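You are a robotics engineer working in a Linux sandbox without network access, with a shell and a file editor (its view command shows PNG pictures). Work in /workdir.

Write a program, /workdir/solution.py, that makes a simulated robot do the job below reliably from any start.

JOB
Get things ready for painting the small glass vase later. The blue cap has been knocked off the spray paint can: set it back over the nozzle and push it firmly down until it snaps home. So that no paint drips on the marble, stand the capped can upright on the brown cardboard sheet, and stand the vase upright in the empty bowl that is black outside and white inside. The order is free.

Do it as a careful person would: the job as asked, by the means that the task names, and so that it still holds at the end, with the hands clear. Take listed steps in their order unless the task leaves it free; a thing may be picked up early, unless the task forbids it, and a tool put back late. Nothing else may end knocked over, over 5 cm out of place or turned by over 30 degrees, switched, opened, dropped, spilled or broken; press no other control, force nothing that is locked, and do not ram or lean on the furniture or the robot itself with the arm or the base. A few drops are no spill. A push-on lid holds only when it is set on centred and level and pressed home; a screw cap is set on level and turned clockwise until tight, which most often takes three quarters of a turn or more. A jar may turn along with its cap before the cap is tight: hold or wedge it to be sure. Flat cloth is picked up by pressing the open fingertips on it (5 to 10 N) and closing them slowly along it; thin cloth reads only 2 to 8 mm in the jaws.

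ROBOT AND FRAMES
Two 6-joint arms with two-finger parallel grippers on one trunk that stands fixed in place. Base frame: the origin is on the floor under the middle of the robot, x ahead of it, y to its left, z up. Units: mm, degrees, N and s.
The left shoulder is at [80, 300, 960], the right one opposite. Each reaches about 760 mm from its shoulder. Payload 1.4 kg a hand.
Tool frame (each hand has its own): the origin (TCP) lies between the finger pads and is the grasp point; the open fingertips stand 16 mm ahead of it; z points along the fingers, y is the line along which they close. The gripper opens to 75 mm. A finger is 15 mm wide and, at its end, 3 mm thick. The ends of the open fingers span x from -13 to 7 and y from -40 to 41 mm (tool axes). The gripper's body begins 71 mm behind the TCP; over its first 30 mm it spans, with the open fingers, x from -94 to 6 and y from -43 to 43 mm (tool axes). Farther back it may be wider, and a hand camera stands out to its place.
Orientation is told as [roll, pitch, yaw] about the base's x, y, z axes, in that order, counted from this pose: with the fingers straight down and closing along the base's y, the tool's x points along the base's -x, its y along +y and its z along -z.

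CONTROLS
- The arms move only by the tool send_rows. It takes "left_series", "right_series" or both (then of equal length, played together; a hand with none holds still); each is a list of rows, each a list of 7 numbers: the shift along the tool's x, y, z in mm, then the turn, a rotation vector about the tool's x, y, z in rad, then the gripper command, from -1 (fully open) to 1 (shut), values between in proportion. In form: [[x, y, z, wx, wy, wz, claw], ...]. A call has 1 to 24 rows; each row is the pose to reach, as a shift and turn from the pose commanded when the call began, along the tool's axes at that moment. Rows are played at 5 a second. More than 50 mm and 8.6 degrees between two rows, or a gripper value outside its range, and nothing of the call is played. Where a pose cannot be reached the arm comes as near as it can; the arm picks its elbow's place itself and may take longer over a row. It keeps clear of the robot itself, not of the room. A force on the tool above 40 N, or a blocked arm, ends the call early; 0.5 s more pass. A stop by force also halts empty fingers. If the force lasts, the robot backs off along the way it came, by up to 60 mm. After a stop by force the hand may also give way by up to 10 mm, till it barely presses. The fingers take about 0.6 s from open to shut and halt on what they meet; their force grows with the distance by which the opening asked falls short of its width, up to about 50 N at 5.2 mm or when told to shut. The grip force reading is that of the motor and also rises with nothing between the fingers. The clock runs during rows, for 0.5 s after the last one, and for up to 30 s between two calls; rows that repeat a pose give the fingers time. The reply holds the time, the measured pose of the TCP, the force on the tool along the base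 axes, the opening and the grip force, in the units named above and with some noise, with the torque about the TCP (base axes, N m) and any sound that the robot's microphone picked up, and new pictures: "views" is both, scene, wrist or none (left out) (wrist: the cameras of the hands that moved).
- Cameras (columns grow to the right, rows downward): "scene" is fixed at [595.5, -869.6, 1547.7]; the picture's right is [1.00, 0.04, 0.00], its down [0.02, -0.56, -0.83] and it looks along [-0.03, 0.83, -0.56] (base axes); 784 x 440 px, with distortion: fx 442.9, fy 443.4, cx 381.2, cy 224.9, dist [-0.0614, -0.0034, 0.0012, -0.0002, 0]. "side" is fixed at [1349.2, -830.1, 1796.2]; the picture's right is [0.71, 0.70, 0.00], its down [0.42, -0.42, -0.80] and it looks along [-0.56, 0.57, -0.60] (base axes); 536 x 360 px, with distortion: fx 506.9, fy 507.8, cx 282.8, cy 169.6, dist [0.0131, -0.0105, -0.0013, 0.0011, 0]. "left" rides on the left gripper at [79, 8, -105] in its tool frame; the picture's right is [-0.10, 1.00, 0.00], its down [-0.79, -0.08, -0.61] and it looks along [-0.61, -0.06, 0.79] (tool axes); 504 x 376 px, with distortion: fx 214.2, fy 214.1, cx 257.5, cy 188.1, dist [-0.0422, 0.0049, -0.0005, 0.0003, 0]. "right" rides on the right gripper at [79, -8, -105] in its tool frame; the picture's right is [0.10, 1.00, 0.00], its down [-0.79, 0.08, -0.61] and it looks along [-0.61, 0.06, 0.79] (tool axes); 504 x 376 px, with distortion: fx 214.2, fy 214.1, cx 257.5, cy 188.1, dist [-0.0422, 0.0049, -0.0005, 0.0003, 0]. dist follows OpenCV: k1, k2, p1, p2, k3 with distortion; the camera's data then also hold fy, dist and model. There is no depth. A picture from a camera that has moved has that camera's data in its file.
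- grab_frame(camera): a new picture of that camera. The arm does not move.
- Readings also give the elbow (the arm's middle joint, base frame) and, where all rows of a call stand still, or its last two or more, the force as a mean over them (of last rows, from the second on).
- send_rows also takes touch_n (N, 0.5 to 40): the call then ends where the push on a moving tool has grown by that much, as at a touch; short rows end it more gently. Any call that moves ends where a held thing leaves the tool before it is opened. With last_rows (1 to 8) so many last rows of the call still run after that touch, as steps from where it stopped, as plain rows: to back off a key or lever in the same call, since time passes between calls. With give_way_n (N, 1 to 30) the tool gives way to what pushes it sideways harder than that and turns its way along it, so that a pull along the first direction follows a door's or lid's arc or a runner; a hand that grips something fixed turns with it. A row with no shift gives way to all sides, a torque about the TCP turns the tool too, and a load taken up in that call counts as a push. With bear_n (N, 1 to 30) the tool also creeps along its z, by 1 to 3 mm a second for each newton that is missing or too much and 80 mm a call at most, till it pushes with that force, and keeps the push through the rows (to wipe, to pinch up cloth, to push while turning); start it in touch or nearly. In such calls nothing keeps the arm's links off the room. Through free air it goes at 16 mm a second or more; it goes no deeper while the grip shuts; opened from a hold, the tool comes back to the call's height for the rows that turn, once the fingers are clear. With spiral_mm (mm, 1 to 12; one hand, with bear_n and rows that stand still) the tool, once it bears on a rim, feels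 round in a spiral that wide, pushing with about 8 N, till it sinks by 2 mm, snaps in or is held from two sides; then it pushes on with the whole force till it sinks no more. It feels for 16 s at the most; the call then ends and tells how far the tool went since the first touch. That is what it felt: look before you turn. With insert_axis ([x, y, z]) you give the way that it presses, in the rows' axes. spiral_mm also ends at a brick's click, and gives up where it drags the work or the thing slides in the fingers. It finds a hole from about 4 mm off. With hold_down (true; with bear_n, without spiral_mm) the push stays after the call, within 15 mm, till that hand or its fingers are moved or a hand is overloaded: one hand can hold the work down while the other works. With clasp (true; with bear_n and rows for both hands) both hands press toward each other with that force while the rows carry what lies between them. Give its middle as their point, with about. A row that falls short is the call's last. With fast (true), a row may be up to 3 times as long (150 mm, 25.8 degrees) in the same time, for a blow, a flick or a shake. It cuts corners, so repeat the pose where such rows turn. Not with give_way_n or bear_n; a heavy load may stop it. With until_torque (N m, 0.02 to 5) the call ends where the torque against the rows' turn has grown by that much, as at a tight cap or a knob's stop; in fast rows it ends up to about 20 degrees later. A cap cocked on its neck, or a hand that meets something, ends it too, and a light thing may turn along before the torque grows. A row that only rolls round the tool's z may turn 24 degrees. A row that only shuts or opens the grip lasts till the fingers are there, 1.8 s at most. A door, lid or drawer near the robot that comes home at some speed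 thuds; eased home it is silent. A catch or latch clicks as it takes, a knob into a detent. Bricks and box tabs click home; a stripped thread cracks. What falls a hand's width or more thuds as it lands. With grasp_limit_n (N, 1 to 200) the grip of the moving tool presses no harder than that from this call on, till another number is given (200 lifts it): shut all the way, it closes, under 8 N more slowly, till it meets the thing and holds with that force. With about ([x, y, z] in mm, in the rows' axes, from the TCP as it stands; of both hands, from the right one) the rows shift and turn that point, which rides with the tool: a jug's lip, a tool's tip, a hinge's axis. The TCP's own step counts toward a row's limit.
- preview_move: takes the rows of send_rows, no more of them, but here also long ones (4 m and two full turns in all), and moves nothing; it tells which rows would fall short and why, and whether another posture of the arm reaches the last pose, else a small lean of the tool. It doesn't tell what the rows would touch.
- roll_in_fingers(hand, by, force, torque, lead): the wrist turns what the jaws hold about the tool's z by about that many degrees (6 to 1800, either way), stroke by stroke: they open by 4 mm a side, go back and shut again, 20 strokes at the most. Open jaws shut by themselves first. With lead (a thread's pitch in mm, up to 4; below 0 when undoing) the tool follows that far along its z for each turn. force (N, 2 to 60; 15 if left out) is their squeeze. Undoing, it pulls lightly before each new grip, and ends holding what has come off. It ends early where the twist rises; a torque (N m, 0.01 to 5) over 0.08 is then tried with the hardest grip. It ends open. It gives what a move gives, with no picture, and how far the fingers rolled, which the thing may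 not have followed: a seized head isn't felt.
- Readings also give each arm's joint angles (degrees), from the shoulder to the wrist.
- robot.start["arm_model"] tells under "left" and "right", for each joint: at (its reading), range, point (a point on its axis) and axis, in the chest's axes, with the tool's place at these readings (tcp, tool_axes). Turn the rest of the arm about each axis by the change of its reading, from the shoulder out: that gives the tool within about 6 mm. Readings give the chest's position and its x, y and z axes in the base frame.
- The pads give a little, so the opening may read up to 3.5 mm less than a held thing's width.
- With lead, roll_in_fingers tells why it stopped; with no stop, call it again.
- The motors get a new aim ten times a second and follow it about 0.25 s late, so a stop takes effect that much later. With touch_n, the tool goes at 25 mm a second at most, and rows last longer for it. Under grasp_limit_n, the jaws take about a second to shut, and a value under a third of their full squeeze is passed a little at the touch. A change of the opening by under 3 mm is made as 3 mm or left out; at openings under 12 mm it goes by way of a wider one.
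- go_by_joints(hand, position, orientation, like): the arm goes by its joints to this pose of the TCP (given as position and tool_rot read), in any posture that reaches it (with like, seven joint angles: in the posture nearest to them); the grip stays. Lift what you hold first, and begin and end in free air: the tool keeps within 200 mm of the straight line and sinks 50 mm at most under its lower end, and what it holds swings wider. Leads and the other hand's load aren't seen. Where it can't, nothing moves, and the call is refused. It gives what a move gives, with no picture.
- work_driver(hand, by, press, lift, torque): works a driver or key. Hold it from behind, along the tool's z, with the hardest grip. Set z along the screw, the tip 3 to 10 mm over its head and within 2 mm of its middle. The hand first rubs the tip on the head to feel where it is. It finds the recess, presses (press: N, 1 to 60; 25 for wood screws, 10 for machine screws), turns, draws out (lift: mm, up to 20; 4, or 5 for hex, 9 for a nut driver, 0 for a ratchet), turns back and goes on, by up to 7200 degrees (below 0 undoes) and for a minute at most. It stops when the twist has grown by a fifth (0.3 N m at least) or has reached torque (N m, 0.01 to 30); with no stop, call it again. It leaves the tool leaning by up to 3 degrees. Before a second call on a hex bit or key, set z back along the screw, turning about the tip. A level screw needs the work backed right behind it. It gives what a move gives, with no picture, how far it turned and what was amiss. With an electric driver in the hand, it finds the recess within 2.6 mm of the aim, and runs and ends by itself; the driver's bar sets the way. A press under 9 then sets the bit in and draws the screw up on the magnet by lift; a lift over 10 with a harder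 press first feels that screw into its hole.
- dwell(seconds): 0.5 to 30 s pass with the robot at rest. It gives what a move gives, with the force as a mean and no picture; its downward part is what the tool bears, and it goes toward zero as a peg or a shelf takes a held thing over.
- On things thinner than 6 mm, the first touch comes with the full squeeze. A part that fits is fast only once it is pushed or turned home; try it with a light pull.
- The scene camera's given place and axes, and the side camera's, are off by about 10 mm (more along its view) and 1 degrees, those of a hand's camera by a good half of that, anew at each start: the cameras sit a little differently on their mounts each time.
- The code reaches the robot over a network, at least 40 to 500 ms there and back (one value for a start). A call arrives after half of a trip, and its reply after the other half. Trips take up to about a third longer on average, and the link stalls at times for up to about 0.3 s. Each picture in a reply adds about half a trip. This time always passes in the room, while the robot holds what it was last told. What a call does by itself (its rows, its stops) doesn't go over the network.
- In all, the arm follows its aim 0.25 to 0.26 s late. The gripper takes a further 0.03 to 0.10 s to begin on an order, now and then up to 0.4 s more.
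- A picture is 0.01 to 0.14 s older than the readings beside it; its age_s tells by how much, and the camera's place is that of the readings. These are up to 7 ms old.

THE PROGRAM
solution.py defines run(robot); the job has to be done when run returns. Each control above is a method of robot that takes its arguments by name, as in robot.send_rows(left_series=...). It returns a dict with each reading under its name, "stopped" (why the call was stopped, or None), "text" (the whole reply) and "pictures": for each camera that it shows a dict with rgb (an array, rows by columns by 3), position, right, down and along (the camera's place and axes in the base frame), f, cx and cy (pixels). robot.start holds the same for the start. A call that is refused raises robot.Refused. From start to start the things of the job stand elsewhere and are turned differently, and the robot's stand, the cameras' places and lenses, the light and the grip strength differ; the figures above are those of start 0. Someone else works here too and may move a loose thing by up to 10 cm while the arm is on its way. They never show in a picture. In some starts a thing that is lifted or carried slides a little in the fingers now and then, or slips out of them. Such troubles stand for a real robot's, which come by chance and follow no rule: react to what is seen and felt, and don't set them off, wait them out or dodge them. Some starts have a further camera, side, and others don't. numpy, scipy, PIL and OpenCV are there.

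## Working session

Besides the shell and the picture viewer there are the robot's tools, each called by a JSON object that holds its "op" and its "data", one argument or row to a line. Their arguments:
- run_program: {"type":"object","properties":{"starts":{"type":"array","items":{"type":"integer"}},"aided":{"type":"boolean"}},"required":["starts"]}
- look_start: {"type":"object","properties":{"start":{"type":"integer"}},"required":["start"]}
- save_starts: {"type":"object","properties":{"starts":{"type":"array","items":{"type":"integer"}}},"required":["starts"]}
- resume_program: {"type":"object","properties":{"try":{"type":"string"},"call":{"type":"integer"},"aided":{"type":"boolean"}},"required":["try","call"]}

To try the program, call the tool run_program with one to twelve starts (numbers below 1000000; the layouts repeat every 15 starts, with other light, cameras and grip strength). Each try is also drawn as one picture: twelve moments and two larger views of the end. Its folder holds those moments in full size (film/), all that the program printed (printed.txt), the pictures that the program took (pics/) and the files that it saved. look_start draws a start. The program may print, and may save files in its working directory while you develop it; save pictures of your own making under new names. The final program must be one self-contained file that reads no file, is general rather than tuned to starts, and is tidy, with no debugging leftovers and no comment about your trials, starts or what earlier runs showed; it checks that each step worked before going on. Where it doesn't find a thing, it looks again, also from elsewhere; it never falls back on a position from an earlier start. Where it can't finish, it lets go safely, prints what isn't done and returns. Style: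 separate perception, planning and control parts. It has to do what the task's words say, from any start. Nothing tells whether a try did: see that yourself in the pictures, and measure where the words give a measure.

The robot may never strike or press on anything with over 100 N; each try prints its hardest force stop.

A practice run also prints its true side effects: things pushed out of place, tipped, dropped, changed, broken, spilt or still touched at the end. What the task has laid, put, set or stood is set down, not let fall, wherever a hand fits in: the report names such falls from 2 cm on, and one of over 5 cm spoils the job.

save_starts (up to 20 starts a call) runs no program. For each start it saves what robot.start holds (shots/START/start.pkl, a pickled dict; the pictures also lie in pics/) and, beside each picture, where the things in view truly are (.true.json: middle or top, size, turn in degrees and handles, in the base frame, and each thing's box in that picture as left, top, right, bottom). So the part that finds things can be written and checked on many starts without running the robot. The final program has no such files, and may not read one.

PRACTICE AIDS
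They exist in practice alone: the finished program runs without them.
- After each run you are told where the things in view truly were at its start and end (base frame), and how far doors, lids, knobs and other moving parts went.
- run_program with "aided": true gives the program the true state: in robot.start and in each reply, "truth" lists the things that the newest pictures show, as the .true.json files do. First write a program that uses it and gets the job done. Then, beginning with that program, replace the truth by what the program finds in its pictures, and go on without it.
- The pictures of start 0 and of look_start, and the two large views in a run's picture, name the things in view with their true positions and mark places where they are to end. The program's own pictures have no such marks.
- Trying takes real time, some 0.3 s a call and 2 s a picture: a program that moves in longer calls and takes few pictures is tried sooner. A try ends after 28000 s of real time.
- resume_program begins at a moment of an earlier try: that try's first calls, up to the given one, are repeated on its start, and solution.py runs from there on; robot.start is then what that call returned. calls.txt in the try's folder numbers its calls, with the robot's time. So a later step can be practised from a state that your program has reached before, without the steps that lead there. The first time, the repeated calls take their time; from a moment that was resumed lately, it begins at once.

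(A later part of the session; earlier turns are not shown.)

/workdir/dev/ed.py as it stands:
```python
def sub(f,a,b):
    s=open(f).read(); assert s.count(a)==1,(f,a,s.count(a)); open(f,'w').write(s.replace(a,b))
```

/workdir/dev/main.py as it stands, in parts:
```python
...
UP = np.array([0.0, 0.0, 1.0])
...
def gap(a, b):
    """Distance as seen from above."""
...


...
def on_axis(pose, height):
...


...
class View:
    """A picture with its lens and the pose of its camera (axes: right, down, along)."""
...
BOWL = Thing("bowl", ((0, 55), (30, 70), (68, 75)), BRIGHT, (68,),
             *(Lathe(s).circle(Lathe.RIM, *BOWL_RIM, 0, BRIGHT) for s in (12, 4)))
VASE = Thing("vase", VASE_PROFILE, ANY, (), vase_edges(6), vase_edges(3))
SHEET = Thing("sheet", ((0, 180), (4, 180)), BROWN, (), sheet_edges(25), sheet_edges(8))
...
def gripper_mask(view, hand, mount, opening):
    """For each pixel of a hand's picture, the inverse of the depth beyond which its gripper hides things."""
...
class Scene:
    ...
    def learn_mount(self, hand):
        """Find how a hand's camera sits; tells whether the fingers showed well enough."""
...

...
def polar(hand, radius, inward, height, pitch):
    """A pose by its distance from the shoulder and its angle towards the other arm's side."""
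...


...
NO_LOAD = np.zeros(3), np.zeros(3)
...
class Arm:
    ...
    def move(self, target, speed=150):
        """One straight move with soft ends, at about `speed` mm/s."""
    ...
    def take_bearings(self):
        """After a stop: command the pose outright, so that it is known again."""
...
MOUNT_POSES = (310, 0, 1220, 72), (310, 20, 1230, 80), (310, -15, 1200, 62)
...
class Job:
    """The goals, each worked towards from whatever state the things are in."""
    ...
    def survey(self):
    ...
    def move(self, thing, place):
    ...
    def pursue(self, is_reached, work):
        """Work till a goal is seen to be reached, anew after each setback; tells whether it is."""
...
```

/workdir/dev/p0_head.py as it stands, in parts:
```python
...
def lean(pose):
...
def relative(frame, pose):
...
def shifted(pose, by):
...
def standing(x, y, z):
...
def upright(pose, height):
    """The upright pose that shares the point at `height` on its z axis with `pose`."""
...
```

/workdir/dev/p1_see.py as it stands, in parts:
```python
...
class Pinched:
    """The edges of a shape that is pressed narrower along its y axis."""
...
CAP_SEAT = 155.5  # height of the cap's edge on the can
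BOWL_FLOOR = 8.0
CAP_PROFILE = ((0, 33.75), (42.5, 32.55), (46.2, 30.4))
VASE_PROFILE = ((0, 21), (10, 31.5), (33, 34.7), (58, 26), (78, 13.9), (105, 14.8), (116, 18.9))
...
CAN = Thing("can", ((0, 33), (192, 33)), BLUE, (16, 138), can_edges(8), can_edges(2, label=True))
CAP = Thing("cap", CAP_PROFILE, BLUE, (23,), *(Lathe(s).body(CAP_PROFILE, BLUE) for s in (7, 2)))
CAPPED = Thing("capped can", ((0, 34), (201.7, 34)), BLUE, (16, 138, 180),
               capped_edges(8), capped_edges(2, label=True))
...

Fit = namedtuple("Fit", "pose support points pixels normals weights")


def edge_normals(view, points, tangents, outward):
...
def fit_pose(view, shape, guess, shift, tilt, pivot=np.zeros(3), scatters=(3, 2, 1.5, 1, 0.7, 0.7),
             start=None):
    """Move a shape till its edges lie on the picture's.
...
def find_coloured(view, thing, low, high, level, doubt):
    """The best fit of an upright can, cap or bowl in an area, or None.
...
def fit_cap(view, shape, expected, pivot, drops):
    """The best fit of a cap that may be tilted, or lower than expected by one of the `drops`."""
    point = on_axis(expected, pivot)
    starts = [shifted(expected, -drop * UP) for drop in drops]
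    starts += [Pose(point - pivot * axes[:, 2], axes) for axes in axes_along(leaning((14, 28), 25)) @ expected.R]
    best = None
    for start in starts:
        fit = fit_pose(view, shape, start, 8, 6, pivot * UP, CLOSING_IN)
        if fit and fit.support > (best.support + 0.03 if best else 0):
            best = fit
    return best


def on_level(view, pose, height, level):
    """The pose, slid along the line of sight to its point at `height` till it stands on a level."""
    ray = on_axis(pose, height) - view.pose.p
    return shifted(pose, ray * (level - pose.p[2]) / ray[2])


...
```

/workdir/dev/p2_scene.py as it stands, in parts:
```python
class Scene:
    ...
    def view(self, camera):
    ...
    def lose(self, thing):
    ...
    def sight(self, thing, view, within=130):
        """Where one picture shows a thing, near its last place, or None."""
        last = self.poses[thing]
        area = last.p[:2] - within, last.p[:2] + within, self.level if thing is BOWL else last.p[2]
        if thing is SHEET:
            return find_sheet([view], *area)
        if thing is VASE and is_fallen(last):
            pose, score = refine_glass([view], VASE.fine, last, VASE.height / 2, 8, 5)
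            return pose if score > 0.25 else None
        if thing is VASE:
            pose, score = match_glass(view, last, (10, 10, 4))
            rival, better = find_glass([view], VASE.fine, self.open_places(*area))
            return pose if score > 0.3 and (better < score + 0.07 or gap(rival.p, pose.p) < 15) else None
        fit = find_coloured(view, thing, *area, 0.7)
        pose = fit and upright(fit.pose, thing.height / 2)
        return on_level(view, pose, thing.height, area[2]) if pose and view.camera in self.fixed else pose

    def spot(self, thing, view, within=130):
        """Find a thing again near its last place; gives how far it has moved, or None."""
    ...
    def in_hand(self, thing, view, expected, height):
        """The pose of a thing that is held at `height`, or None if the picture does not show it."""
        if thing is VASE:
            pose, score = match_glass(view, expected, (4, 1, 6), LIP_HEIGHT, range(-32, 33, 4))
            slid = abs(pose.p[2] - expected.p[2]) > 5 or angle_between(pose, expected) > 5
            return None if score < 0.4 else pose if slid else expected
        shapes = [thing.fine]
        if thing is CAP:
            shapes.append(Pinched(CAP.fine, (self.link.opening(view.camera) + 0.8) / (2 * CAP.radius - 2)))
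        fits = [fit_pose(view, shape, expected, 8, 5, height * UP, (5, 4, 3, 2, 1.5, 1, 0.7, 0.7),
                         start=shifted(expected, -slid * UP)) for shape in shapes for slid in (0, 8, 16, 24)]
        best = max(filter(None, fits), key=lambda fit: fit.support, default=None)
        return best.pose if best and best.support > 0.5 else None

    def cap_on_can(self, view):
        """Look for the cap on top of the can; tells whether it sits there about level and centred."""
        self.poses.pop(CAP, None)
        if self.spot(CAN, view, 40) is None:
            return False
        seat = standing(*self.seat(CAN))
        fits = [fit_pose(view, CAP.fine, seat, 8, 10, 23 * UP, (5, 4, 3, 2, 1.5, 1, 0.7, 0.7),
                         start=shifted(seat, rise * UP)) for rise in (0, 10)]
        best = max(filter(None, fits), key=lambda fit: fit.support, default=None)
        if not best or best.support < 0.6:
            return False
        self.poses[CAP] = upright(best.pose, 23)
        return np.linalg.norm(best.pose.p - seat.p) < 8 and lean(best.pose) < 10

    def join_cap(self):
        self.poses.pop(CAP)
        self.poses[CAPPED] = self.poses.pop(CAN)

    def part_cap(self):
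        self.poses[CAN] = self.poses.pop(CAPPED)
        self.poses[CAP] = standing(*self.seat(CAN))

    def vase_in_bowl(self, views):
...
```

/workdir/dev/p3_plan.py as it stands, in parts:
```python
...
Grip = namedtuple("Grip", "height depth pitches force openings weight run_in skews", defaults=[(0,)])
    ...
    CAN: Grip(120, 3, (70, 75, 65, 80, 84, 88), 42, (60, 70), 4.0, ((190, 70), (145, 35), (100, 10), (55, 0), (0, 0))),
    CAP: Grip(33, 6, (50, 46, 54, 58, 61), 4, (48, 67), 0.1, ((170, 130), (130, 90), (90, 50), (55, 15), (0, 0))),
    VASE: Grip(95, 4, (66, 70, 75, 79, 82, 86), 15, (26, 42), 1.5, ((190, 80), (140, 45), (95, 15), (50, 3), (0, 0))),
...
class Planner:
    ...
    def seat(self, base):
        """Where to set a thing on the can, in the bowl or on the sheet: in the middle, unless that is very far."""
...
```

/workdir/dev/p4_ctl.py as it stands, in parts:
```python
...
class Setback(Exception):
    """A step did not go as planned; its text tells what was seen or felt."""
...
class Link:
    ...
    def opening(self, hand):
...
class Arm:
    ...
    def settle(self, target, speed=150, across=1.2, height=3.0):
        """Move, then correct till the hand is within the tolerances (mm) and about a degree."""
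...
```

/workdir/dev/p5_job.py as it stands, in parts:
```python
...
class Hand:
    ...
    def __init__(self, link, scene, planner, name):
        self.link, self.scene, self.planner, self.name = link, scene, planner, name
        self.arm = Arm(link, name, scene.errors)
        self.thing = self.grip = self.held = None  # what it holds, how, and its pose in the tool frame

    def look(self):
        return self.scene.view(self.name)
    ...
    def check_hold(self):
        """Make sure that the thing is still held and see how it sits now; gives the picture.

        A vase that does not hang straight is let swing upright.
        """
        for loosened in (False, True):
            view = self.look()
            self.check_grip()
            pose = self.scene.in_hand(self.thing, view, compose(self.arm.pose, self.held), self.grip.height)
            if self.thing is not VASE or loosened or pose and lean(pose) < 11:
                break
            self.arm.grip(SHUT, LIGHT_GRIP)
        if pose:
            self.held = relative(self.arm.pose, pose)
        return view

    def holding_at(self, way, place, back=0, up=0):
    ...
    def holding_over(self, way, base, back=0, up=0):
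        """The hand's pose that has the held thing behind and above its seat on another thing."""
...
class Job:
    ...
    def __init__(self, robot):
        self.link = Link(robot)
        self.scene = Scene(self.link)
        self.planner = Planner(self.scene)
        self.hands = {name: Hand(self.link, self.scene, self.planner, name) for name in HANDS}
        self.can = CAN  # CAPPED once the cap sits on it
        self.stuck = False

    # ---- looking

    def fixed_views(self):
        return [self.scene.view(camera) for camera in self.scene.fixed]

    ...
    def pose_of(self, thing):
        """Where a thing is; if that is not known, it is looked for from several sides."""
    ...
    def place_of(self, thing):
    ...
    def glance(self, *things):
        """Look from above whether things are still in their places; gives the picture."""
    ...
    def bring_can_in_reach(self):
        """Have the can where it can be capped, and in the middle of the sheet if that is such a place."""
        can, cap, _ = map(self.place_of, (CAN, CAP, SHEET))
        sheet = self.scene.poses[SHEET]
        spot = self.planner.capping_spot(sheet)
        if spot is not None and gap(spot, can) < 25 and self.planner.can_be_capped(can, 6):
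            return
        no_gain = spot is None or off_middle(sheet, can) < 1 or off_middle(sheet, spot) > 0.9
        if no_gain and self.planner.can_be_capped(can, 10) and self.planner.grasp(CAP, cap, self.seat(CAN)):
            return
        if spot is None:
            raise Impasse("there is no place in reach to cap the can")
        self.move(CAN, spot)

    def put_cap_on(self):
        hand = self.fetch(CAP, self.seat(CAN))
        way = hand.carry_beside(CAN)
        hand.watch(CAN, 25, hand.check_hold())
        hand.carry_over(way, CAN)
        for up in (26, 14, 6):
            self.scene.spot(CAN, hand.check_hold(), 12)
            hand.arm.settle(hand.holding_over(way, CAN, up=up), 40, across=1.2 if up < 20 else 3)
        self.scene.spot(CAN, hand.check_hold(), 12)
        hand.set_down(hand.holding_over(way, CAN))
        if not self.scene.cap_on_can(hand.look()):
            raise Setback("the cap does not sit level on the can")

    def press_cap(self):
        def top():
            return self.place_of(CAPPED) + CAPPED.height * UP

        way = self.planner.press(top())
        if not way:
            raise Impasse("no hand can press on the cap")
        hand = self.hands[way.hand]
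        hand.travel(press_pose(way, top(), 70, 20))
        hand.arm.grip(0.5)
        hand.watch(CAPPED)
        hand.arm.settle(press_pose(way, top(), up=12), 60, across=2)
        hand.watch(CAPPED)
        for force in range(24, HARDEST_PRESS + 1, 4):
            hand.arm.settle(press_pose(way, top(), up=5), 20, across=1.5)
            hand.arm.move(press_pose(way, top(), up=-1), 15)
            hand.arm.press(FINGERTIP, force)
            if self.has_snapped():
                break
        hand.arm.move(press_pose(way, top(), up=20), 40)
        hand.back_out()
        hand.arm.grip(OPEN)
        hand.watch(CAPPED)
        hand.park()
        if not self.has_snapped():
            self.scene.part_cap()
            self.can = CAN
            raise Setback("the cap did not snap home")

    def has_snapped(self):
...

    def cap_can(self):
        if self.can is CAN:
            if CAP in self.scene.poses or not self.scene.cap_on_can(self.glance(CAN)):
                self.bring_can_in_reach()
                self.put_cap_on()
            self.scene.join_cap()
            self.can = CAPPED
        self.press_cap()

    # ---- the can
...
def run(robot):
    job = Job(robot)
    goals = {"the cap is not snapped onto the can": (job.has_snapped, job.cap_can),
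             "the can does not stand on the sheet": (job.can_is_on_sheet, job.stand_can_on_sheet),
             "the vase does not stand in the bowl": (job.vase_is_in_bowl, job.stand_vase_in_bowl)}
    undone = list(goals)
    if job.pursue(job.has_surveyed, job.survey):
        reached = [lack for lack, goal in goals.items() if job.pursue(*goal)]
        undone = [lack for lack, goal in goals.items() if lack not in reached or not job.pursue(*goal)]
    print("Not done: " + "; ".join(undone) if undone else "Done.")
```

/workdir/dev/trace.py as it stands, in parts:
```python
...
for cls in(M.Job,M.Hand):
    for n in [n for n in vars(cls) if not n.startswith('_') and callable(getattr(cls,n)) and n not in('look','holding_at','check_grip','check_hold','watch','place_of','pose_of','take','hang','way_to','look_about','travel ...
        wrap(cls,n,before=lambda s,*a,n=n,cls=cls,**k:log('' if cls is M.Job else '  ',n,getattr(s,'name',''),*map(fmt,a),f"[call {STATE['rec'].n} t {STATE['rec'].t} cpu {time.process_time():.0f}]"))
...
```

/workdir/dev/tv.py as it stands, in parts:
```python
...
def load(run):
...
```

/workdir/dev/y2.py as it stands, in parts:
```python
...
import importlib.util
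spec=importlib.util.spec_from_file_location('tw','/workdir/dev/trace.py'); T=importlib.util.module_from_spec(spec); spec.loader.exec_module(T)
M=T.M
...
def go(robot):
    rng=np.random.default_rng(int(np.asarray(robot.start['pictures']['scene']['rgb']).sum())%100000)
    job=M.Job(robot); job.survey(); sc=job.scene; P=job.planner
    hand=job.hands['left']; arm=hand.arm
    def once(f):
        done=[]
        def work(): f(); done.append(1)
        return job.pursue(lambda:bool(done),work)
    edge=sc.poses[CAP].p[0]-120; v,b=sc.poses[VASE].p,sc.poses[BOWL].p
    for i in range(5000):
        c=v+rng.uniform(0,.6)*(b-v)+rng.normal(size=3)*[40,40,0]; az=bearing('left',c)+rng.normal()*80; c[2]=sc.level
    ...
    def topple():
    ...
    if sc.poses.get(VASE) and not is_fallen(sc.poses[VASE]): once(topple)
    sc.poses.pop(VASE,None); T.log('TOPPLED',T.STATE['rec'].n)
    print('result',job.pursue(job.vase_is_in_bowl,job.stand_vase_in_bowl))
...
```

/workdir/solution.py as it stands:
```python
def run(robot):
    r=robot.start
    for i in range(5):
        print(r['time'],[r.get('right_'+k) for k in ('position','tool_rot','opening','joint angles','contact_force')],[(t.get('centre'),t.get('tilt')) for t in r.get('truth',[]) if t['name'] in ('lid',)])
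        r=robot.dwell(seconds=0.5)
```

```bash
cd /workdir/dev; grep -h "in_hand cap " ../runs/037_*/trace.txt | awk '{print $5}' | sort | uniq -c; grep -h "in_hand cap " ../runs/037_start4[0-3]/trace.txt | cut -c1-150 | head -30; cat c8.py
```

```text
      2 0.83
      1 0.87
      1 0.88
      6 0.92
      4 0.93
      5 0.94
     13 0.95
      8 0.96
      3 0.97
     12 0.98
     16 0.99
     25 1.00
    v21 in_hand cap sup 0.98 [581.6 -25.2 937.5] lean [ 0.2 -0.1] [0.3 0.  0.3] o 60.0 T 571,-19,933 /0
    v22 in_hand cap sup 1.00 [ 589.3 -251.8  936.3] lean [0.2 0.5] [-1.6 -0.  -0.3] o 60.0 T 583,-245,934 /0
    v23 in_hand cap sup 0.87 [ 587.3 -250.9 1123.2] lean [ 0.2 -0.6] [-2.9  0.  -0.4] o 56.8 T 582,-245,1121 /1
    v24 in_hand cap sup 0.83 [ 602.4 -338.8 1124.4] lean [ 2.4 -1.4] [-8.5  0.9 -0.4] o 56.6 T 600,-332,1120 /3
    v25 in_hand cap sup 0.83 [ 629.3 -340.3 1109.3] lean [ 0.4 -0.5] [ 0.  0. -0.] o 56.6 T 626,-335,1106 /1
    v26 in_hand cap sup 0.95 [ 637.  -342.2 1094.8] lean [-0.6  0.1] [0.7 1.1 0.3] o 62.2 T 632,-336,1091 /1
    v27 in_hand cap sup 0.95 [ 634.8 -342.  1083.1] lean [0.5 0.1] [-0.1  0.  -0. ] o 62.2 T 631,-336,1079 /1
    v28 in_hand cap sup 0.95 [ 632.4 -342.4 1078.8] lean [ 0.2 -0.1] [ 0.1 -0.   0. ] o 62.2 T 628,-335,1075 /1
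    v21 in_hand cap sup 1.00 [423.8 131.3 940.6] lean [ 0.4 -0.2] [-0.2  0.2  0.1] o 60.1 T 422,130,934 /0
    v22 in_hand cap sup 0.95 [ 440.1 -134.7  935.8] lean [0.5 0.3] [ 0.5 -0.1 -0.2] o 60.1 T 436,-135,935 /0
    v23 in_hand cap sup 0.92 [ 440.  -134.7 1122. ] lean [0.2 0. ] [ 0.1 -0.1 -0. ] o 60.1 T 437,-134,1121 /0
    v24 in_hand cap sup 0.95 [ 458.6 -228.2 1120.8] lean [ 0.7 -0. ] [-0.3 -0.  -0.3] o 60.1 T 456,-229,1120 /0
    v25 in_hand cap sup 0.96 [ 477.5 -224.1 1109.3] lean [0.6 0.1] [-0.  -0.  -0.1] o 60.1 T 474,-225,1109 /1
    v26 in_hand cap sup 0.95 [ 483.1 -223.9 1095.4] lean [-0.7  0. ] [0.2 0.2 0.2] o 63.8 T 479,-225,1094 /1
    v27 in_hand cap sup 0.95 [ 480.6 -224.  1083.8] lean [0.  0.2] [-0.  -0.1 -0.1] o 63.8 T 477,-225,1083 /1
    v28 in_hand cap sup 0.92 [ 479.3 -224.8 1076.2] lean [0. 0.] [-0.  -0.1  0.1] o 63.8 T 476,-225,1075 /1
    v73 in_hand cap sup 1.00 [481.5 -19.4 939.2] lean [ 0.3 -0.6] [ 0.  -0.2  0.2] o 60.2 T 469,-19,936 /0
    v74 in_hand cap sup 1.00 [ 536.7 -248.5  938.6] lean [-0.4  0.1] [-0.1 -0.1 -0. ] o 60.2 T 526,-247,938 /0
    v75 in_hand cap sup 0.98 [ 536.9 -249.2 1122.5] lean [-0.3  0.1] [-0.  -0.  -0.1] o 60.2 T 530,-247,1122 /0
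    v76 in_hand cap sup 0.99 [ 527.3 -343.8 1122.1] lean [0.  0.2] [-0.  0.  0.] o 60.2 T 521,-342,1122 /0
    v77 in_hand cap sup 1.00 [ 547.4 -344.7 1111. ] lean [-0.2  0.1] [-0.1  0.   0. ] o 60.2 T 541,-343,1111 /0
    v78 in_hand cap sup 1.00 [ 551.3 -345.5 1094. ] lean [-0.   0.2] [-0.3 -0.1 -0. ] o 64.6 T 545,-343,1093 /0
    v79 in_hand cap sup 1.00 [ 547.9 -345.8 1084. ] lean [0.1 0. ] [-0.  0.  0.] o 64.6 T 541,-344,1083 /0
    v80 in_hand cap sup 0.99 [ 548.  -346.6 1074.9] lean [ 0.5 -0.1] [-0.   0.  -0.1] o 64.6 T 541,-344,1074 /0
    v21 in_hand cap sup 0.98 [620.6 -26.6 942.3] lean [-0.1 -0.2] [0.  0.2 0.2] o 60.0 T 621,-20,936 /0
    v22 in_hand cap sup 0.99 [ 586.3 -263.3  938.6] lean [-0.4  0.1] [ 0.  -0.1  0. ] o 60.0 T 588,-257,935 /1
    v23 in_hand cap sup 0.99 [ 587.8 -263.6 1125.2] lean [-0.7 -0. ] [0.1 0.  0.1] o 60.0 T 590,-257,1122 /1
    v24 in_hand cap sup 0.92 [ 599.8 -353.1 1124.1] lean [ 0.3 -0.5] [-3.2  0.5 -0.4] o 59.4 T 603,-346,1121 /0
    v25 in_hand cap sup 0.92 [ 624.6 -354.7 1113.8] lean [-0.4 -0.1] [ 0.  -0.1 -0. ] o 59.4 T 627,-349,1111 /1
    v26 in_hand cap sup 0.98 [ 628.9 -355.4 1099.3] lean [-0.8  0.4] [0.6 0.2 0.2] o 63.4 T 632,-350,1095 /1
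import glob,re,numpy as np
for f in sorted(glob.glob('/workdir/runs/0[34][0-9]_*/trace.txt')):
    s=open(f).read()
    for blk in s.split('carry_over')[1:]:
        if ' can ' not in blk.split('\n')[0]: continue
        blk=blk.split('set_down')[0]
        caps=re.findall(r'in_hand cap sup ([\d.]+) \[(.*?)\] lean \[(.*?)\].* o ([\d.]+) T (\S+) /(\d+)',blk)
        can=re.findall(r'sight can .* T (\S+)',blk)
        if not can: continue
        c=np.array(can[0].split(','),float)
        print(f.split('/')[3][:12].ljust(12),' | '.join('%3.0f %3.0f %3.0f t%s o%.0f'%(*(np.array(t.split(','),float)-c-[0,0,155.5]),tl,float(o)) for _,_,_,o,t,tl in caps[1:]))
```

```bash
cd /workdir/dev; cat > e1.py <<'EOF'
from ed import sub
sub('p1_see.py','''Fit = namedtuple("Fit", "pose support points pixels normals weights")
''','''Fit = namedtuple("Fit", "pose support points pixels normals weights")
CLOSING_IN = 5, 4, 3, 2, 1.5, 1, 0.7, 0.7  # pixels, for a fit that may start some way off
''')
sub('p1_see.py','''        if fit and fit.support > (best.support + 0.03 if best else 0):
            best = fit
    return best
''','''        if fit and fit.support > (best.support + 0.03 if best else 0):
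            best = fit
            if best.support > 0.9:
                break
    return best
''')
sub('p2_scene.py','''        shapes = [thing.fine]
        if thing is CAP:
            shapes.append(Pinched(CAP.fine, (self.link.opening(view.camera) + 0.8) / (2 * CAP.radius - 2)))
        fits = [fit_pose(view, shape, expected, 8, 5, height * UP, (5, 4, 3, 2, 1.5, 1, 0.7, 0.7),
                         start=shifted(expected, -slid * UP)) for shape in shapes for slid in (0, 8, 16, 24)]
        best''','''        slides = 0, 8, 16, 24
        if thing is CAP:
            pinched = Pinched(CAP.fine, (self.link.opening(view.camera) + 0.8) / (2 * CAP.radius - 2))
            fits = [fit_cap(view, shape, expected, height, slides) for shape in (CAP.fine, pinched)]
        else:
            fits = [fit_pose(view, thing.fine, expected, 8, 5, height * UP, CLOSING_IN,
                             start=shifted(expected, -slide * UP)) for slide in slides]
        best''')
sub('p2_scene.py','''        fits = [fit_pose(view, CAP.fine, seat, 8, 10, 23 * UP, (5, 4, 3, 2, 1.5, 1, 0.7, 0.7),
                         start=shifted(seat, rise * UP)) for rise in (0, 10)]
        best = max(filter(None, fits), key=lambda fit: fit.support, default=None)
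        if not best or best.support < 0.6:
            return False
        self.poses[CAP] = upright(best.pose, 23)
        return np.linalg.norm(best.pose.p - seat.p) < 8 and lean(best.pose) < 10

    def join_cap(self):
        self.poses.pop(CAP)
        self.poses[CAPPED] = self.poses.pop(CAN)

    def part_cap(self):
        self.poses[CAN] = self.poses.pop(CAPPED)
        self.poses[CAP] = standing(*self.seat(CAN))
''','''        pose = perched_cap(view, seat)
        if not pose:
            return False
        self.poses[CAP] = upright(pose, CAP_WAIST)
        return np.linalg.norm(pose.p - seat.p) < 8 and lean(pose) < 10

    def join_cap(self):
        """Take the can and the cap on it for one thing."""
        self.poses.pop(CAP)
        self.poses[CAPPED] = self.poses.pop(CAN)

    def part_cap(self):
        """Take them for two things again, of which the cap has yet to be found."""
        if CAPPED in self.poses:
            self.poses[CAN] = self.poses.pop(CAPPED)
''')
sub('p2_scene.py','''        fit = find_coloured(view, thing, *area, 0.7)
        pose = fit''','''        if thing is CAP and last.p[2] > self.level + CAP_SEAT / 2:
            pose = perched_cap(view, last)
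            return pose and upright(pose, CAP_WAIST)
        fit = find_coloured(view, thing, *area, 0.7)
        pose = fit''')
sub('p1_see.py','''def on_level(view''','''def perched_cap(view, expected):
    """The pose of the cap where it rests on top of the can, level or not, or None."""
    fit = fit_cap(view, CAP.fine, expected, CAP_WAIST, (0, -10))
    return fit.pose if fit and fit.support > 0.6 else None


def on_level(view''')
sub('p1_see.py','''BOWL_FLOOR = 8.0
''','''CAP_WAIST = 33.0  # height at which the cap is gripped
BOWL_FLOOR = 8.0
''')
sub('p3_plan.py','''    CAP: Grip(33, 6, (50, 46, 54, 58, 61), 4, (48, 67), 0.1, ((170, 130), (130, 90), (90, 50), (55, 15), (0, 0))),''','''    CAP: Grip(CAP_WAIST, 6, (50, 46, 54, 58, 61), 4, (48, 67), 0.1,
              ((170, 130), (130, 90), (90, 50), (55, 15), (0, 0))),''')
sub('p5_job.py','''        self.thing = self.grip = self.held = None  # what it holds, how, and its pose in the tool frame
''','''        self.thing = self.grip = self.held = None  # what it holds, how, and its pose in the tool frame
        self.askew = False  # the held cap has tilted in the fingers
''')
sub('p5_job.py','''        A vase that does not hang straight is let swing upright.
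        """''','''        A vase that does not hang straight is let swing upright. A cap that has tilted is to be
        put down as if it had not, for the counter levels it.
        """''')
sub('p5_job.py','''        if pose:
            self.held = relative(self.arm.pose, pose)
        return view
''','''        askew = self.thing is CAP and pose and lean(pose) > 7
        if pose:
            self.held = relative(self.arm.pose, upright(pose, CAP_WAIST) if askew else pose)
        if askew and not self.askew:
            self.askew = True
            raise Setback(f"the cap leans by {lean(pose):.0f} degrees in the fingers")
        return view
''')
sub('p5_job.py','''        self.thing = self.grip = self.held = None
        self.arm.load = NO_LOAD''','''        self.thing = self.grip = self.held = None
        self.askew, self.arm.load = False, NO_LOAD''')
sub('p5_job.py','''        for up in (26, 14, 6):
            self.scene.spot(CAN, hand.check_hold(), 12)
            hand.arm.settle(hand.holding_over(way, CAN, up=up), 40, across=1.2 if up < 20 else 3)
''','''        for back, up in ((5, 24), (0, 14), (0, 6)):
            self.scene.spot(CAN, hand.check_hold(), 12)
            hand.arm.settle(hand.holding_over(way, CAN, back, up), 40, across=3 if back else 1.2)
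''')
sub('p5_job.py','''        if not self.has_snapped():
            self.scene.part_cap()
            self.can = CAN
            raise Setback("the cap did not snap home")
''','''        if not self.has_snapped():
            raise Setback("the cap did not snap home")
''')
sub('p5_job.py','''        if self.can is CAN:
            if CAP in self.scene.poses or not self.scene.cap_on_can(self.glance(CAN)):
                self.bring_can_in_reach()
                self.put_cap_on()
            self.scene.join_cap()
            self.can = CAPPED
        self.press_cap()
''','''        if CAP not in self.scene.poses:
            self.scene.cap_on_can(self.glance(CAN))
        self.bring_can_in_reach()
        self.put_cap_on()
        self.scene.join_cap()
        try:
            self.press_cap()
        finally:
            if not self.has_snapped():
                self.scene.part_cap()
''')
sub('p5_job.py','''        self.can = CAN  # CAPPED once the cap sits on it
        self.stuck = False
''','''        self.stuck = False

    @property
    def can(self):
        return CAPPED if self.has_snapped() else CAN
''')
EOF
python3 e1.py && sh build.sh && cat build.sh && python3 -c "import main" && grep -n "joints_for" *.py | grep -v "^p[0-9]\|^main" | head; cat pl.py
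```

```text
cd /workdir/dev; cat p[0-9]_*.py > main.py
import sys,pickle; sys.path.insert(0,'/workdir/dev')
from main import *
np.set_printoptions(precision=0,suppress=True,linewidth=200)
LAY={0:((724,-92),(620,-20),(530,47),(770,229),(655,-349,-175)),1:((493,-118),(570,-20),(488,81),(696,52),(645,-345,0)),2:((604,-118),(570,-20),(523,183),(685,194),(602,-376,0)),3:((624,-171),(620,-70),(564,101),(723,60),(702,-400,0)),4:((531,-155),(470,-20),(561,76),(548,254),(545,-345,0)),5:((505,-114),(570,-20),(520,191),(671,164),(645,-345,0)),6:((549,-117),(520,-20),(633,61),(561,250),(595,-345,0)),7:((558,-64),(620,30),(534,220),(711,260),(713,-317,2)),8:((550,-112),(620,-20),(596,207),(751,143),(648,-348,0)),9:((617,-141),(570,-20),(496,183),(710,104),(575,-385,87)),10:((669,-108),(570,-20),(558,185),(709,83),(645,-345,0)),11:((563,25),(420,130),(389,234),(546,240),(483,-223,0)),12:((596,-76),(470,-20),(437,223),(617,157),(545,-345,0)),13:((706,-121),(620,-20),(545,136),(722,181),(720,-361,0)),14:((605,-62),(520,30),(431,201),(653,143),(581,-315,0))}
class S(Scene):
    def __init__(s,k):
        s.errors={h:np.zeros(9) for h in HANDS}; s.level=910; s.stands=[np.array([*p[:2],910.]) for p in LAY[k]]
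        a=LAY[k]; s.poses={t:standing(*p,910) for t,p in zip((CAN,CAP,VASE,BOWL),a)}; s.poses[SHEET]=Pose(np.array([*a[4][:2],910.]),euler('z',a[4][2]))
def W(w): return w and f'{w.hand[0]}{w.pitch:.0f}/{w.azimuth:.0f}'
if __name__=='__main__':
  for k in LAY:
    s=S(k); P=Planner(s); sh=s.poses[SHEET]; spot=P.capping_spot(sh); can=s.poses[CAN].p
    inplace=P.can_be_capped(can,10) and P.grasp(CAP,s.poses[CAP].p,can+CAP_SEAT*UP)
    o=f'{k} spot {(spot-sh.p)[:2]} off {off_middle(sh,spot):.2f} inplace {W(inplace)} can {W(P.grasp(CAN,can,spot))}'
    s.poses[CAN]=standing(*spot); o+=f' cap {W(P.grasp(CAP,s.poses[CAP].p,spot+CAP_SEAT*UP))}'; s.join_cap()
    o+=f' press {W(P.press(spot+CAPPED.height*UP))} mid {W(P.grasp(CAPPED,spot,sh.p))}'
    fl=s.poses[BOWL].p+8*UP; w=P.grasp(VASE,s.poses[VASE].p,fl); o+=f' vase {W(w)}'
    if w: o+=f' set {P.setting(w.hand,w.pitch,VASE,fl)[0]:.0f} look {P.slack("left",overlook("left",fl)):.0f} {P.slack("right",overlook("right",sh.p)):.0f}'
    print(o)
```

```bash
cd /workdir/dev; cat > e1.py <<'EOF'
from ed import sub
sub('p2_scene.py','''        self.poses.pop(CAP)
        self.poses[CAPPED] = self.poses.pop(CAN)
''','''        self.poses.pop(CAP, None)
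        if CAN in self.poses:
            self.poses[CAPPED] = self.poses.pop(CAN)
''')
sub('p5_job.py','''    def cap_can(self):
''','''    def can_is_capped(self):
        if self.has_snapped():
            self.scene.join_cap()
        return self.has_snapped()

    def cap_can(self):
''')
sub('p5_job.py','''(job.has_snapped, job.cap_can)''','''(job.can_is_capped, job.cap_can)''')
sub('trace.py',"'has_snapped','cap_can'","'has_snapped','can_is_capped','cap_can'")
sub('pl.py',"s.join_cap()","s.join_cap()")
sub('y2.py',"sc.poses.pop(VASE,None)","sc.lose(VASE)") if 'sc.poses.pop(VASE,None)' in open('y2.py').read() else print('no')
EOF
python3 e1.py; sh build.sh; time python3 pl.py; cat y2.py
```

```text
0 spot [-51.   6.] off 0.83 inplace False can r75/17 cap r54/39 press r58/-5 mid r70/-5 vase l79/-28 set 20 look 31 31
1 spot [-40.  10.] off 0.67 inplace r50/-7 can r70/23 cap r54/29 press r58/-4 mid r70/-4 vase l75/-27 set 20 look 31 28
2 spot [-10.   0.] off 0.17 inplace False can r70/18 cap r54/29 press r58/-8 mid r70/-8 vase l66/-14 set 19 look 31 23
3 spot [-100.   40.] off 1.67 inplace False can r70/13 cap r54/22 press r58/-6 mid r70/-6 vase l79/-22 set 20 look 31 31
4 spot [0. 0.] off 0.00 inplace r50/34 can r70/17 cap r50/34 press r55/-5 mid r70/-5 vase l66/-24 set 19 look 17 15
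5 spot [-40.  10.] off 0.67 inplace None can r70/23 cap r54/29 press r58/-4 mid r70/-4 vase l66/-13 set 19 look 31 28
6 spot [0. 0.] off 0.00 inplace r50/7 can r70/21 cap r54/31 press r58/-5 mid r70/-5 vase l66/-23 set 19 look 20 23
7 spot [-110.   -4.] off 1.83 inplace None can r70/25 cap r54/31 press r58/-2 mid r70/-2 vase l66/-10 set 19 look 31 31
8 spot [-50.   0.] off 0.83 inplace None can r70/21 cap r54/27 press r58/-5 mid r70/-5 vase l79/-10 set 20 look 31 28
9 spot [0. 0.] off 0.00 inplace False can r70/16 cap r50/29 press r58/-9 mid r70/-9 vase l70/-27 set 19 look 31 20
10 spot [-40.  10.] off 0.67 inplace False can r70/17 cap r54/29 press r58/-4 mid r70/-4 vase l75/-13 set 20 look 31 28
11 spot [0. 0.] off 0.00 inplace False can r70/33 cap r50/50 press r52/10 mid r70/10 vase l66/-11 set 19 look 17 6
12 spot [0. 0.] off 0.00 inplace False can r70/23 cap r50/34 press r55/-5 mid r70/-5 vase l66/-36 set 19 look 28 15
13 spot [-120.    0.] off 2.00 inplace False can r70/15 cap r54/27 press r58/-6 mid r70/-6 vase l70/-19 set 19 look 31 31
14 spot [0. 0.] off 0.00 inplace False can r70/24 cap r50/36 press r58/-2 mid r70/-2 vase l66/-39 set 19 look 31 20
import sys; sys.path.insert(0,'/workdir/dev')
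import importlib.util
spec=importlib.util.spec_from_file_location('tw','/workdir/dev/trace.py'); T=importlib.util.module_from_spec(spec); spec.loader.exec_module(T)
M=T.M
from main import *
def go(robot):
    rng=np.random.default_rng(int(np.asarray(robot.start['pictures']['scene']['rgb']).sum())%100000)
    job=M.Job(robot); job.survey(); sc=job.scene; P=job.planner
    hand=job.hands['left']; arm=hand.arm
    def once(f):
        done=[]
        def work(): f(); done.append(1)
        return job.pursue(lambda:bool(done),work)
    edge=sc.poses[CAP].p[0]-120; v,b=sc.poses[VASE].p,sc.poses[BOWL].p
    for i in range(5000):
        c=v+rng.uniform(0,.6)*(b-v)+rng.normal(size=3)*[40,40,0]; az=bearing('left',c)+rng.normal()*80; c[2]=sc.level
        if min(sc.room(c+d*heading(az),VASE) for d in(0,50,100,130))>48 and min(c[0],(c+130*heading(az))[0])>edge+50 and sc.room(c-50*heading(az),VASE)>35 and gap(c,LINKAGE['left'].base)<600: break
    print('topple at',c.round(),'rel',round(az-bearing('left',c)))
    once(lambda:job.move(VASE,c))
    def topple():
        c=sc.poses[VASE].p; R=tool_axes(bearing('left',c),48); at=lambda d,z:Pose(c+d*heading(az)+z*UP-R@[0,0,10],R)
        arm.grip(0.9); arm.move(at(-50,170)); arm.move(at(-50,100)); arm.move(at(38,96),30); arm.move(at(20,170)); arm.grip(OPEN); hand.park()
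    if sc.poses.get(VASE) and not is_fallen(sc.poses[VASE]): once(topple)
    sc.lose(VASE); T.log('TOPPLED',T.STATE['rec'].n)
    print('result',job.pursue(job.vase_is_in_bowl,job.stand_vase_in_bowl))
M.run=go
run=T.run
real	0m11.221s
user	0m11.365s
sys	0m0.040s
```

```bash
cd /workdir/dev; cat > y3.py <<'EOF'
import sys; sys.path.insert(0,'/workdir/dev')
import importlib.util
spec=importlib.util.spec_from_file_location('tw','/workdir/dev/trace.py'); T=importlib.util.module_from_spec(spec); spec.loader.exec_module(T)
M=T.M
from main import *
def go(robot):
    robot.start['pictures']=dict(scene=None,side=None)
    M.LANDMARKS=(CAN,BOWL)
    job=M.Job(robot)
    for h in job.hands.values(): h.rise=lambda h=h:[h.arm.take_bearings(),h.arm.move(polar(h.name,*MOUNT_POSES[0])),job.scene.learn_mount(h.name)]; h.arm.adrift=True
    job.survey()
    print('result',job.pursue(job.can_is_capped,job.cap_can))
M.run=go
run=T.run
EOF
cp y3.py ../solution.py
```

```text
(no output)
```

{"op": "resume_program", "data": {
  "try": "039_start112",
  "call": 143,
  "aided": true
}}

```text
start 112: the program ran to its end; ended at 323 s after 78 calls; force stops 0; side effects: none; picture: runs/046_start112/film.png
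truly, at the start (base frame, mm): spray paint can middle [558.0, -64.0, 998.0], turned 59.0 degrees; spray card top [713.0, -317.0, 913.0], turned -178.0 degrees; bud vase middle [534.0, 220.0, 968.0], turned -135.0 degrees; cereal bowl middle [711.0, 260.0, 944.0], turned 36.0 degrees; scrap cardboard sheet middle [713.0, -317.0, 912.0], turned -178.0 degrees; spray button middle [558.0, -64.0, 1096.0], slid to -0.0 (shut 0.0, open 3.0); lid middle [620.0, 30.0, 933.0], turned -90.0 degrees; potting scoop middle [650.0, -650.0, 931.0], turned 0.0 degrees; top tool unit drawer middle [749.0, -517.0, 771.0], slid to 0.0 (shut 0.0, open 475.0)
truly, at the end (base frame, mm): spray paint can middle [600.0, -296.0, 1002.0], turned 35.0 degrees; spray card top [713.0, -317.0, 913.0], turned -178.0 degrees; bud vase middle [534.0, 220.0, 968.0], turned -135.0 degrees; cereal bowl middle [711.0, 260.0, 944.0], turned 36.0 degrees; lid middle [592.0, -296.0, 1092.0], turned -119.0 degrees; scrap cardboard sheet middle [713.0, -317.0, 912.0], turned -178.0 degrees
truly, parts that move: spray button slides from 0 (shut) to 3 (open) mm: -0 at the start, -0 to -0 on the way, -0 at the end; top tool unit drawer slides from 0 (shut) to 475 (open) mm: 0 at the start, 0 to 0 on the way, 0 at the end; kitchen scale tare button slides from 0 (shut) to 2 (open) mm: -0 at the start, -0 to -0 on the way, -0 at the end
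Setback: no hand can take the can from where it stands to its place
Setback: no hand can take the can from where it stands to its place
Setback: no hand can take the can from where it stands to its place
result False
```

```bash
cd /workdir/dev; cut -c1-190 ../runs/046_start112/trace.txt | head -40; cat c2.py
```

```text
 survey  [call 0 t 0 cpu 0]
  cal 910.7 {'left': array([-0.3, -0.7,  0. , -2.9, -0.1,  0.7, -4.3, -1.7,  0.9]), 'right': array([ -0.8,  -0.4,   0.2,  -5.8,  -0.2,  -3.3, -16.2,   4.8,  -0.5])} [('can', array([ 608.5, -
  search sheet [ 718.6 -317.7  907.2] T 713,-317,910 /0 
  search vase [539.  220.  910.7] T 534,220,910 /0  rival 0.54 [539.  220.  910.7]
 glance  can [call 30 t 242.0 cpu 30]
    v8 ri sight can 0.84 [ 605.5 -298.1  912.7] T 600,-296,913 /0 
    v8 ri sight can 0.84 [ 605.3 -298.1  912.9] T 600,-296,913 /0 
    cap_on_can True T 592,-296,1063 /8
 bring_can_in_reach  [call 34 t 274.1 cpu 30]
 move  can [ 588.6 -321.8  910.4] [call 34 t 274.1 cpu 30]
 fetch  can [ 588.6 -321.8  910.4] [call 34 t 274.1 cpu 30]
PRINT Setback: no hand can take the can from where it stands to its place
 bring_can_in_reach  [call 34 t 274.1 cpu 31]
  search can [ 608.1 -297.3  911.3] T 600,-296,913 /0 
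 move  can [ 588.6 -321.8  910.4] [call 56 t 297.1 cpu 34]
 fetch  can [ 588.6 -321.8  910.4] [call 56 t 297.1 cpu 34]
PRINT Setback: no hand can take the can from where it stands to its place
 bring_can_in_reach  [call 56 t 297.1 cpu 36]
  search can [ 608.6 -298.5  911.2] T 600,-296,913 /0 
 move  can [ 588.6 -321.8  910.4] [call 78 t 323.0 cpu 38]
 fetch  can [ 588.6 -321.8  910.4] [call 78 t 323.0 cpu 38]
PRINT Setback: no hand can take the can from where it stands to its place
PRINT result False
END can: T 600,-296,913 /0; cap: T 592,-296,1063 /8; bowl: T 711,260,910 /0; vase: T 534,220,910 /0; sheet: T 713,-317,910 /0; cpu 39
import pickle,sys,numpy as np,cv2
sys.path.insert(0,'.')
import main as M
d=pickle.load(open(f'/workdir/runs/{sys.argv[1]}/trace.pkl','rb'))
ims=[]
for i in map(int,sys.argv[2:]):
    v=d['views'][i]; im=v['pic']['rgb'][:,:,::-1].copy(); cv2.putText(im,str(i),(5,20),0,0.7,(0,0,255),2); ims.append(im)
H=max(i.shape[0] for i in ims); W=max(i.shape[1] for i in ims)
ims=[np.pad(i,((0,H-i.shape[0]),(0,W-i.shape[1]),(0,0))) for i in ims]
while len(ims)%2: ims.append(ims[0]*0)
cv2.imwrite('o.png',np.vstack([np.hstack(ims[i:i+2]) for i in range(0,len(ims),2)]))
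```

```bash
cd /workdir/dev; cat > c10.py <<'EOF'
import glob,re,pickle,sys,numpy as np
import main as M
np.set_printoptions(precision=1,suppress=True,linewidth=200)
def mk(v):
    w=M.View(v['camera'],v['pic'],v['read']); w.pose=v['pose']
    if v['camera'] in M.HANDS: w.gripper=M.gripper_mask(w,v['camera'],v['mount'],v['opening'])
    return w
for f in sorted(sum((glob.glob(f'/workdir/runs/{r}*/trace.txt') for r in sys.argv[1:]),[])):
    L=open(f).read().split('\n'); d=None
    for i,l in enumerate(L):
        if l.startswith('    cap_on_can'):
            m=re.match(r'\s+v(\d+) .. sight can \S+ \[(.*?)\]',L[i-1])
            if not m: print(L[i-1]); continue
            d=d or pickle.load(open(f.replace('.txt','.pkl'),'rb'))
            v=d['views'][int(m[1])]; w=mk(v); seat=M.standing(*(np.array(m[2].split(),float)+[0,0,M.CAP_SEAT]))
            fit=M.fit_cap(w,M.CAP.fine,seat,33,(0,-10))
            t=v['truth']
            print(f.split('/')[3],m[1],fit and '%.2f'%fit.support,fit and fit.pose.p-seat.p,fit and M.on_axis(fit.pose,40)-M.on_axis(seat,40),fit and fit.pose.R[:2,2]*57.3,'true',np.array(t['cap']['centre'])-t['can']['centre'],t['cap'].get('tilt'))
EOF
python3 c10.py 035 036 037 038 046; python3 c2.py 046_start112 8 2
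```

```text
037_start33 21 0.98 [ 0.4  0.1 -1.1] [ 0.8 -0.3 -1.1] [ 0.6 -0.6] true [ 0.  0. 91.] 0
037_start40 29 0.99 [-0.2  0.2 -0.2] [-0.1  0.6 -0.2] [0.2 0.6] true [ 0.  0. 90.] 0
037_start41 29 0.99 [ 2.4 -0.  -1.8] [ 2.5 -0.3 -1.8] [ 0.2 -0.4] true [ 0.  0. 90.] 0
037_start42 81 1.00 [ 0.1 -0.  -0.7] [ 0.2  0.2 -0.7] [0.2 0.4] true [ 0.  0. 90.] 0
037_start43 29 1.00 [-0.6 -0.2 -0.5] [-0.4  0.1 -0.5] [0.2 0.5] true [-1.  0. 90.] 0
037_start44 29 1.00 [ 0.8 -0.3 -0.6] [ 0.8 -0.1 -0.6] [-0.1  0.2] true [ 0.  0. 90.] 0
037_start45 29 1.00 [-0.3 -0.4 -0.5] [ 0.  -0.2 -0.5] [0.4 0.3] true [ 0.  0. 90.] 0
037_start46 29 0.99 [-0.8 -0.2 -0.1] [-0.9  0.1 -0.1] [-0.1  0.3] true [ 0.  0. 90.] 0
037_start47 29 1.00 [-0.9  0.4 -0.2] [-0.9  0.7 -0.2] [0.  0.5] true [ 0.  0. 90.] 0
037_start48 21 1.00 [-0.1 -0.4 -0.3] [-0.2 -0.4 -0.3] [-0.1 -0. ] true [ 0.  0. 91.] 0
037_start49 29 0.86 [ 0.1 -0.6 -0.7] [ 0.2 -0.4 -0.7] [0.1 0.2] true [ 0. -1. 90.] 0
037_start50 29 0.99 [-0.5 -0.3 -0.1] [-0.7  0.1 -0.1] [-0.2  0.5] true [ 0.  0. 90.] 0
038_start35 29 0.94 [-0.  -0.3 -0.6] [-0.4 -0.1 -0.6] [-0.6  0.3] true [ 0.  0. 90.] 0
038_start42 29 1.00 [ 0.6 -0.5 -0.7] [ 0.8 -0.2 -0.7] [0.2 0.5] true [ 0.  0. 90.] 0
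038_start45 29 1.00 [-0.1 -0.2 -0.4] [-0.1  0.2 -0.4] [-0.   0.6] true [ 0.  0. 90.] 0
046_start112 8 1.00 [-7.7 -0.2  1.2] [-11.1  -0.8   1. ] [-4.8 -0.9] true [-8.  0. 90.] 8
```

View /workdir/dev/o.png

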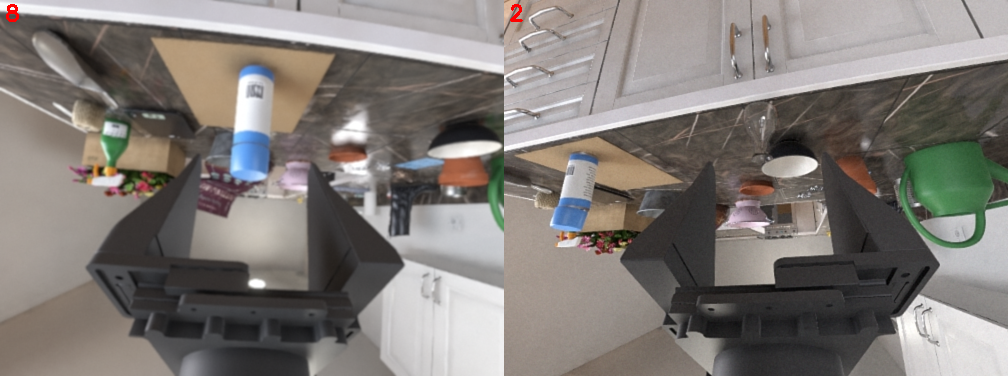

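```bash
cd /workdir/dev; cat > e1.py <<'EOF'
from ed import sub
sub('p2_scene.py','''        return np.linalg.norm(pose.p - seat.p) < 8 and lean(pose) < 10
''','''        return np.linalg.norm(self.poses[CAP].p - seat.p) < 5 and lean(pose) < 3.5
''')
sub('p2_scene.py',"sits there about level and centred","sits there level and centred")
sub('p5_job.py','''        self.bring_can_in_reach()
        self.put_cap_on()
        self.scene.join_cap()
''','''        if gap(self.place_of(CAP), self.place_of(CAN)) > CAN.radius:
            self.bring_can_in_reach()
        self.put_cap_on()
        self.scene.join_cap()
''')
sub('p5_job.py','''        can, cap, _ = map(self.place_of, (CAN, CAP, SHEET))
        sheet = self.scene.poses[SHEET]
''','''        can, cap, sheet = self.place_of(CAN), self.place_of(CAP), self.pose_of(SHEET)
''')
EOF
python3 e1.py; sh build.sh
```

```text
(no output)
```

{"op": "resume_program", "data": {
  "try": "039_start112",
  "call": 143,
  "aided": true
}}

```text
start 112: the program ran to its end; ended at 469 s after 182 calls; force stops 0; side effects: none; picture: runs/047_start112/film.png
truly, at the start (base frame, mm): spray paint can middle [558.0, -64.0, 998.0], turned 59.0 degrees; spray card top [713.0, -317.0, 913.0], turned -178.0 degrees; bud vase middle [534.0, 220.0, 968.0], turned -135.0 degrees; cereal bowl middle [711.0, 260.0, 944.0], turned 36.0 degrees; scrap cardboard sheet middle [713.0, -317.0, 912.0], turned -178.0 degrees; spray button middle [558.0, -64.0, 1096.0], slid to -0.0 (shut 0.0, open 3.0); lid middle [620.0, 30.0, 933.0], turned -90.0 degrees; potting scoop middle [650.0, -650.0, 931.0], turned 0.0 degrees; top tool unit drawer middle [749.0, -517.0, 771.0], slid to 0.0 (shut 0.0, open 475.0)
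truly, at the end (base frame, mm): spray paint can middle [581.0, -333.0, 1002.0], turned 30.0 degrees; spray card top [713.0, -317.0, 913.0], turned -178.0 degrees; bud vase middle [534.0, 220.0, 968.0], turned -135.0 degrees; cereal bowl middle [711.0, 260.0, 944.0], turned 36.0 degrees; lid middle [581.0, -333.0, 1092.0], turned -124.0 degrees
truly, parts that move: spray button slides from 0 (shut) to 3 (open) mm: -0 at the start, -0 to -0 on the way, -0 at the end; top tool unit drawer slides from 0 (shut) to 475 (open) mm: 0 at the start, 0 to 0 on the way, 0 at the end; kitchen scale tare button slides from 0 (shut) to 2 (open) mm: -0 at the start, -0 to -0 on the way, -0 at the end
Setback: the cap leans by 9 degrees in the fingers
>> 174 ['heard: snap']
result True
```

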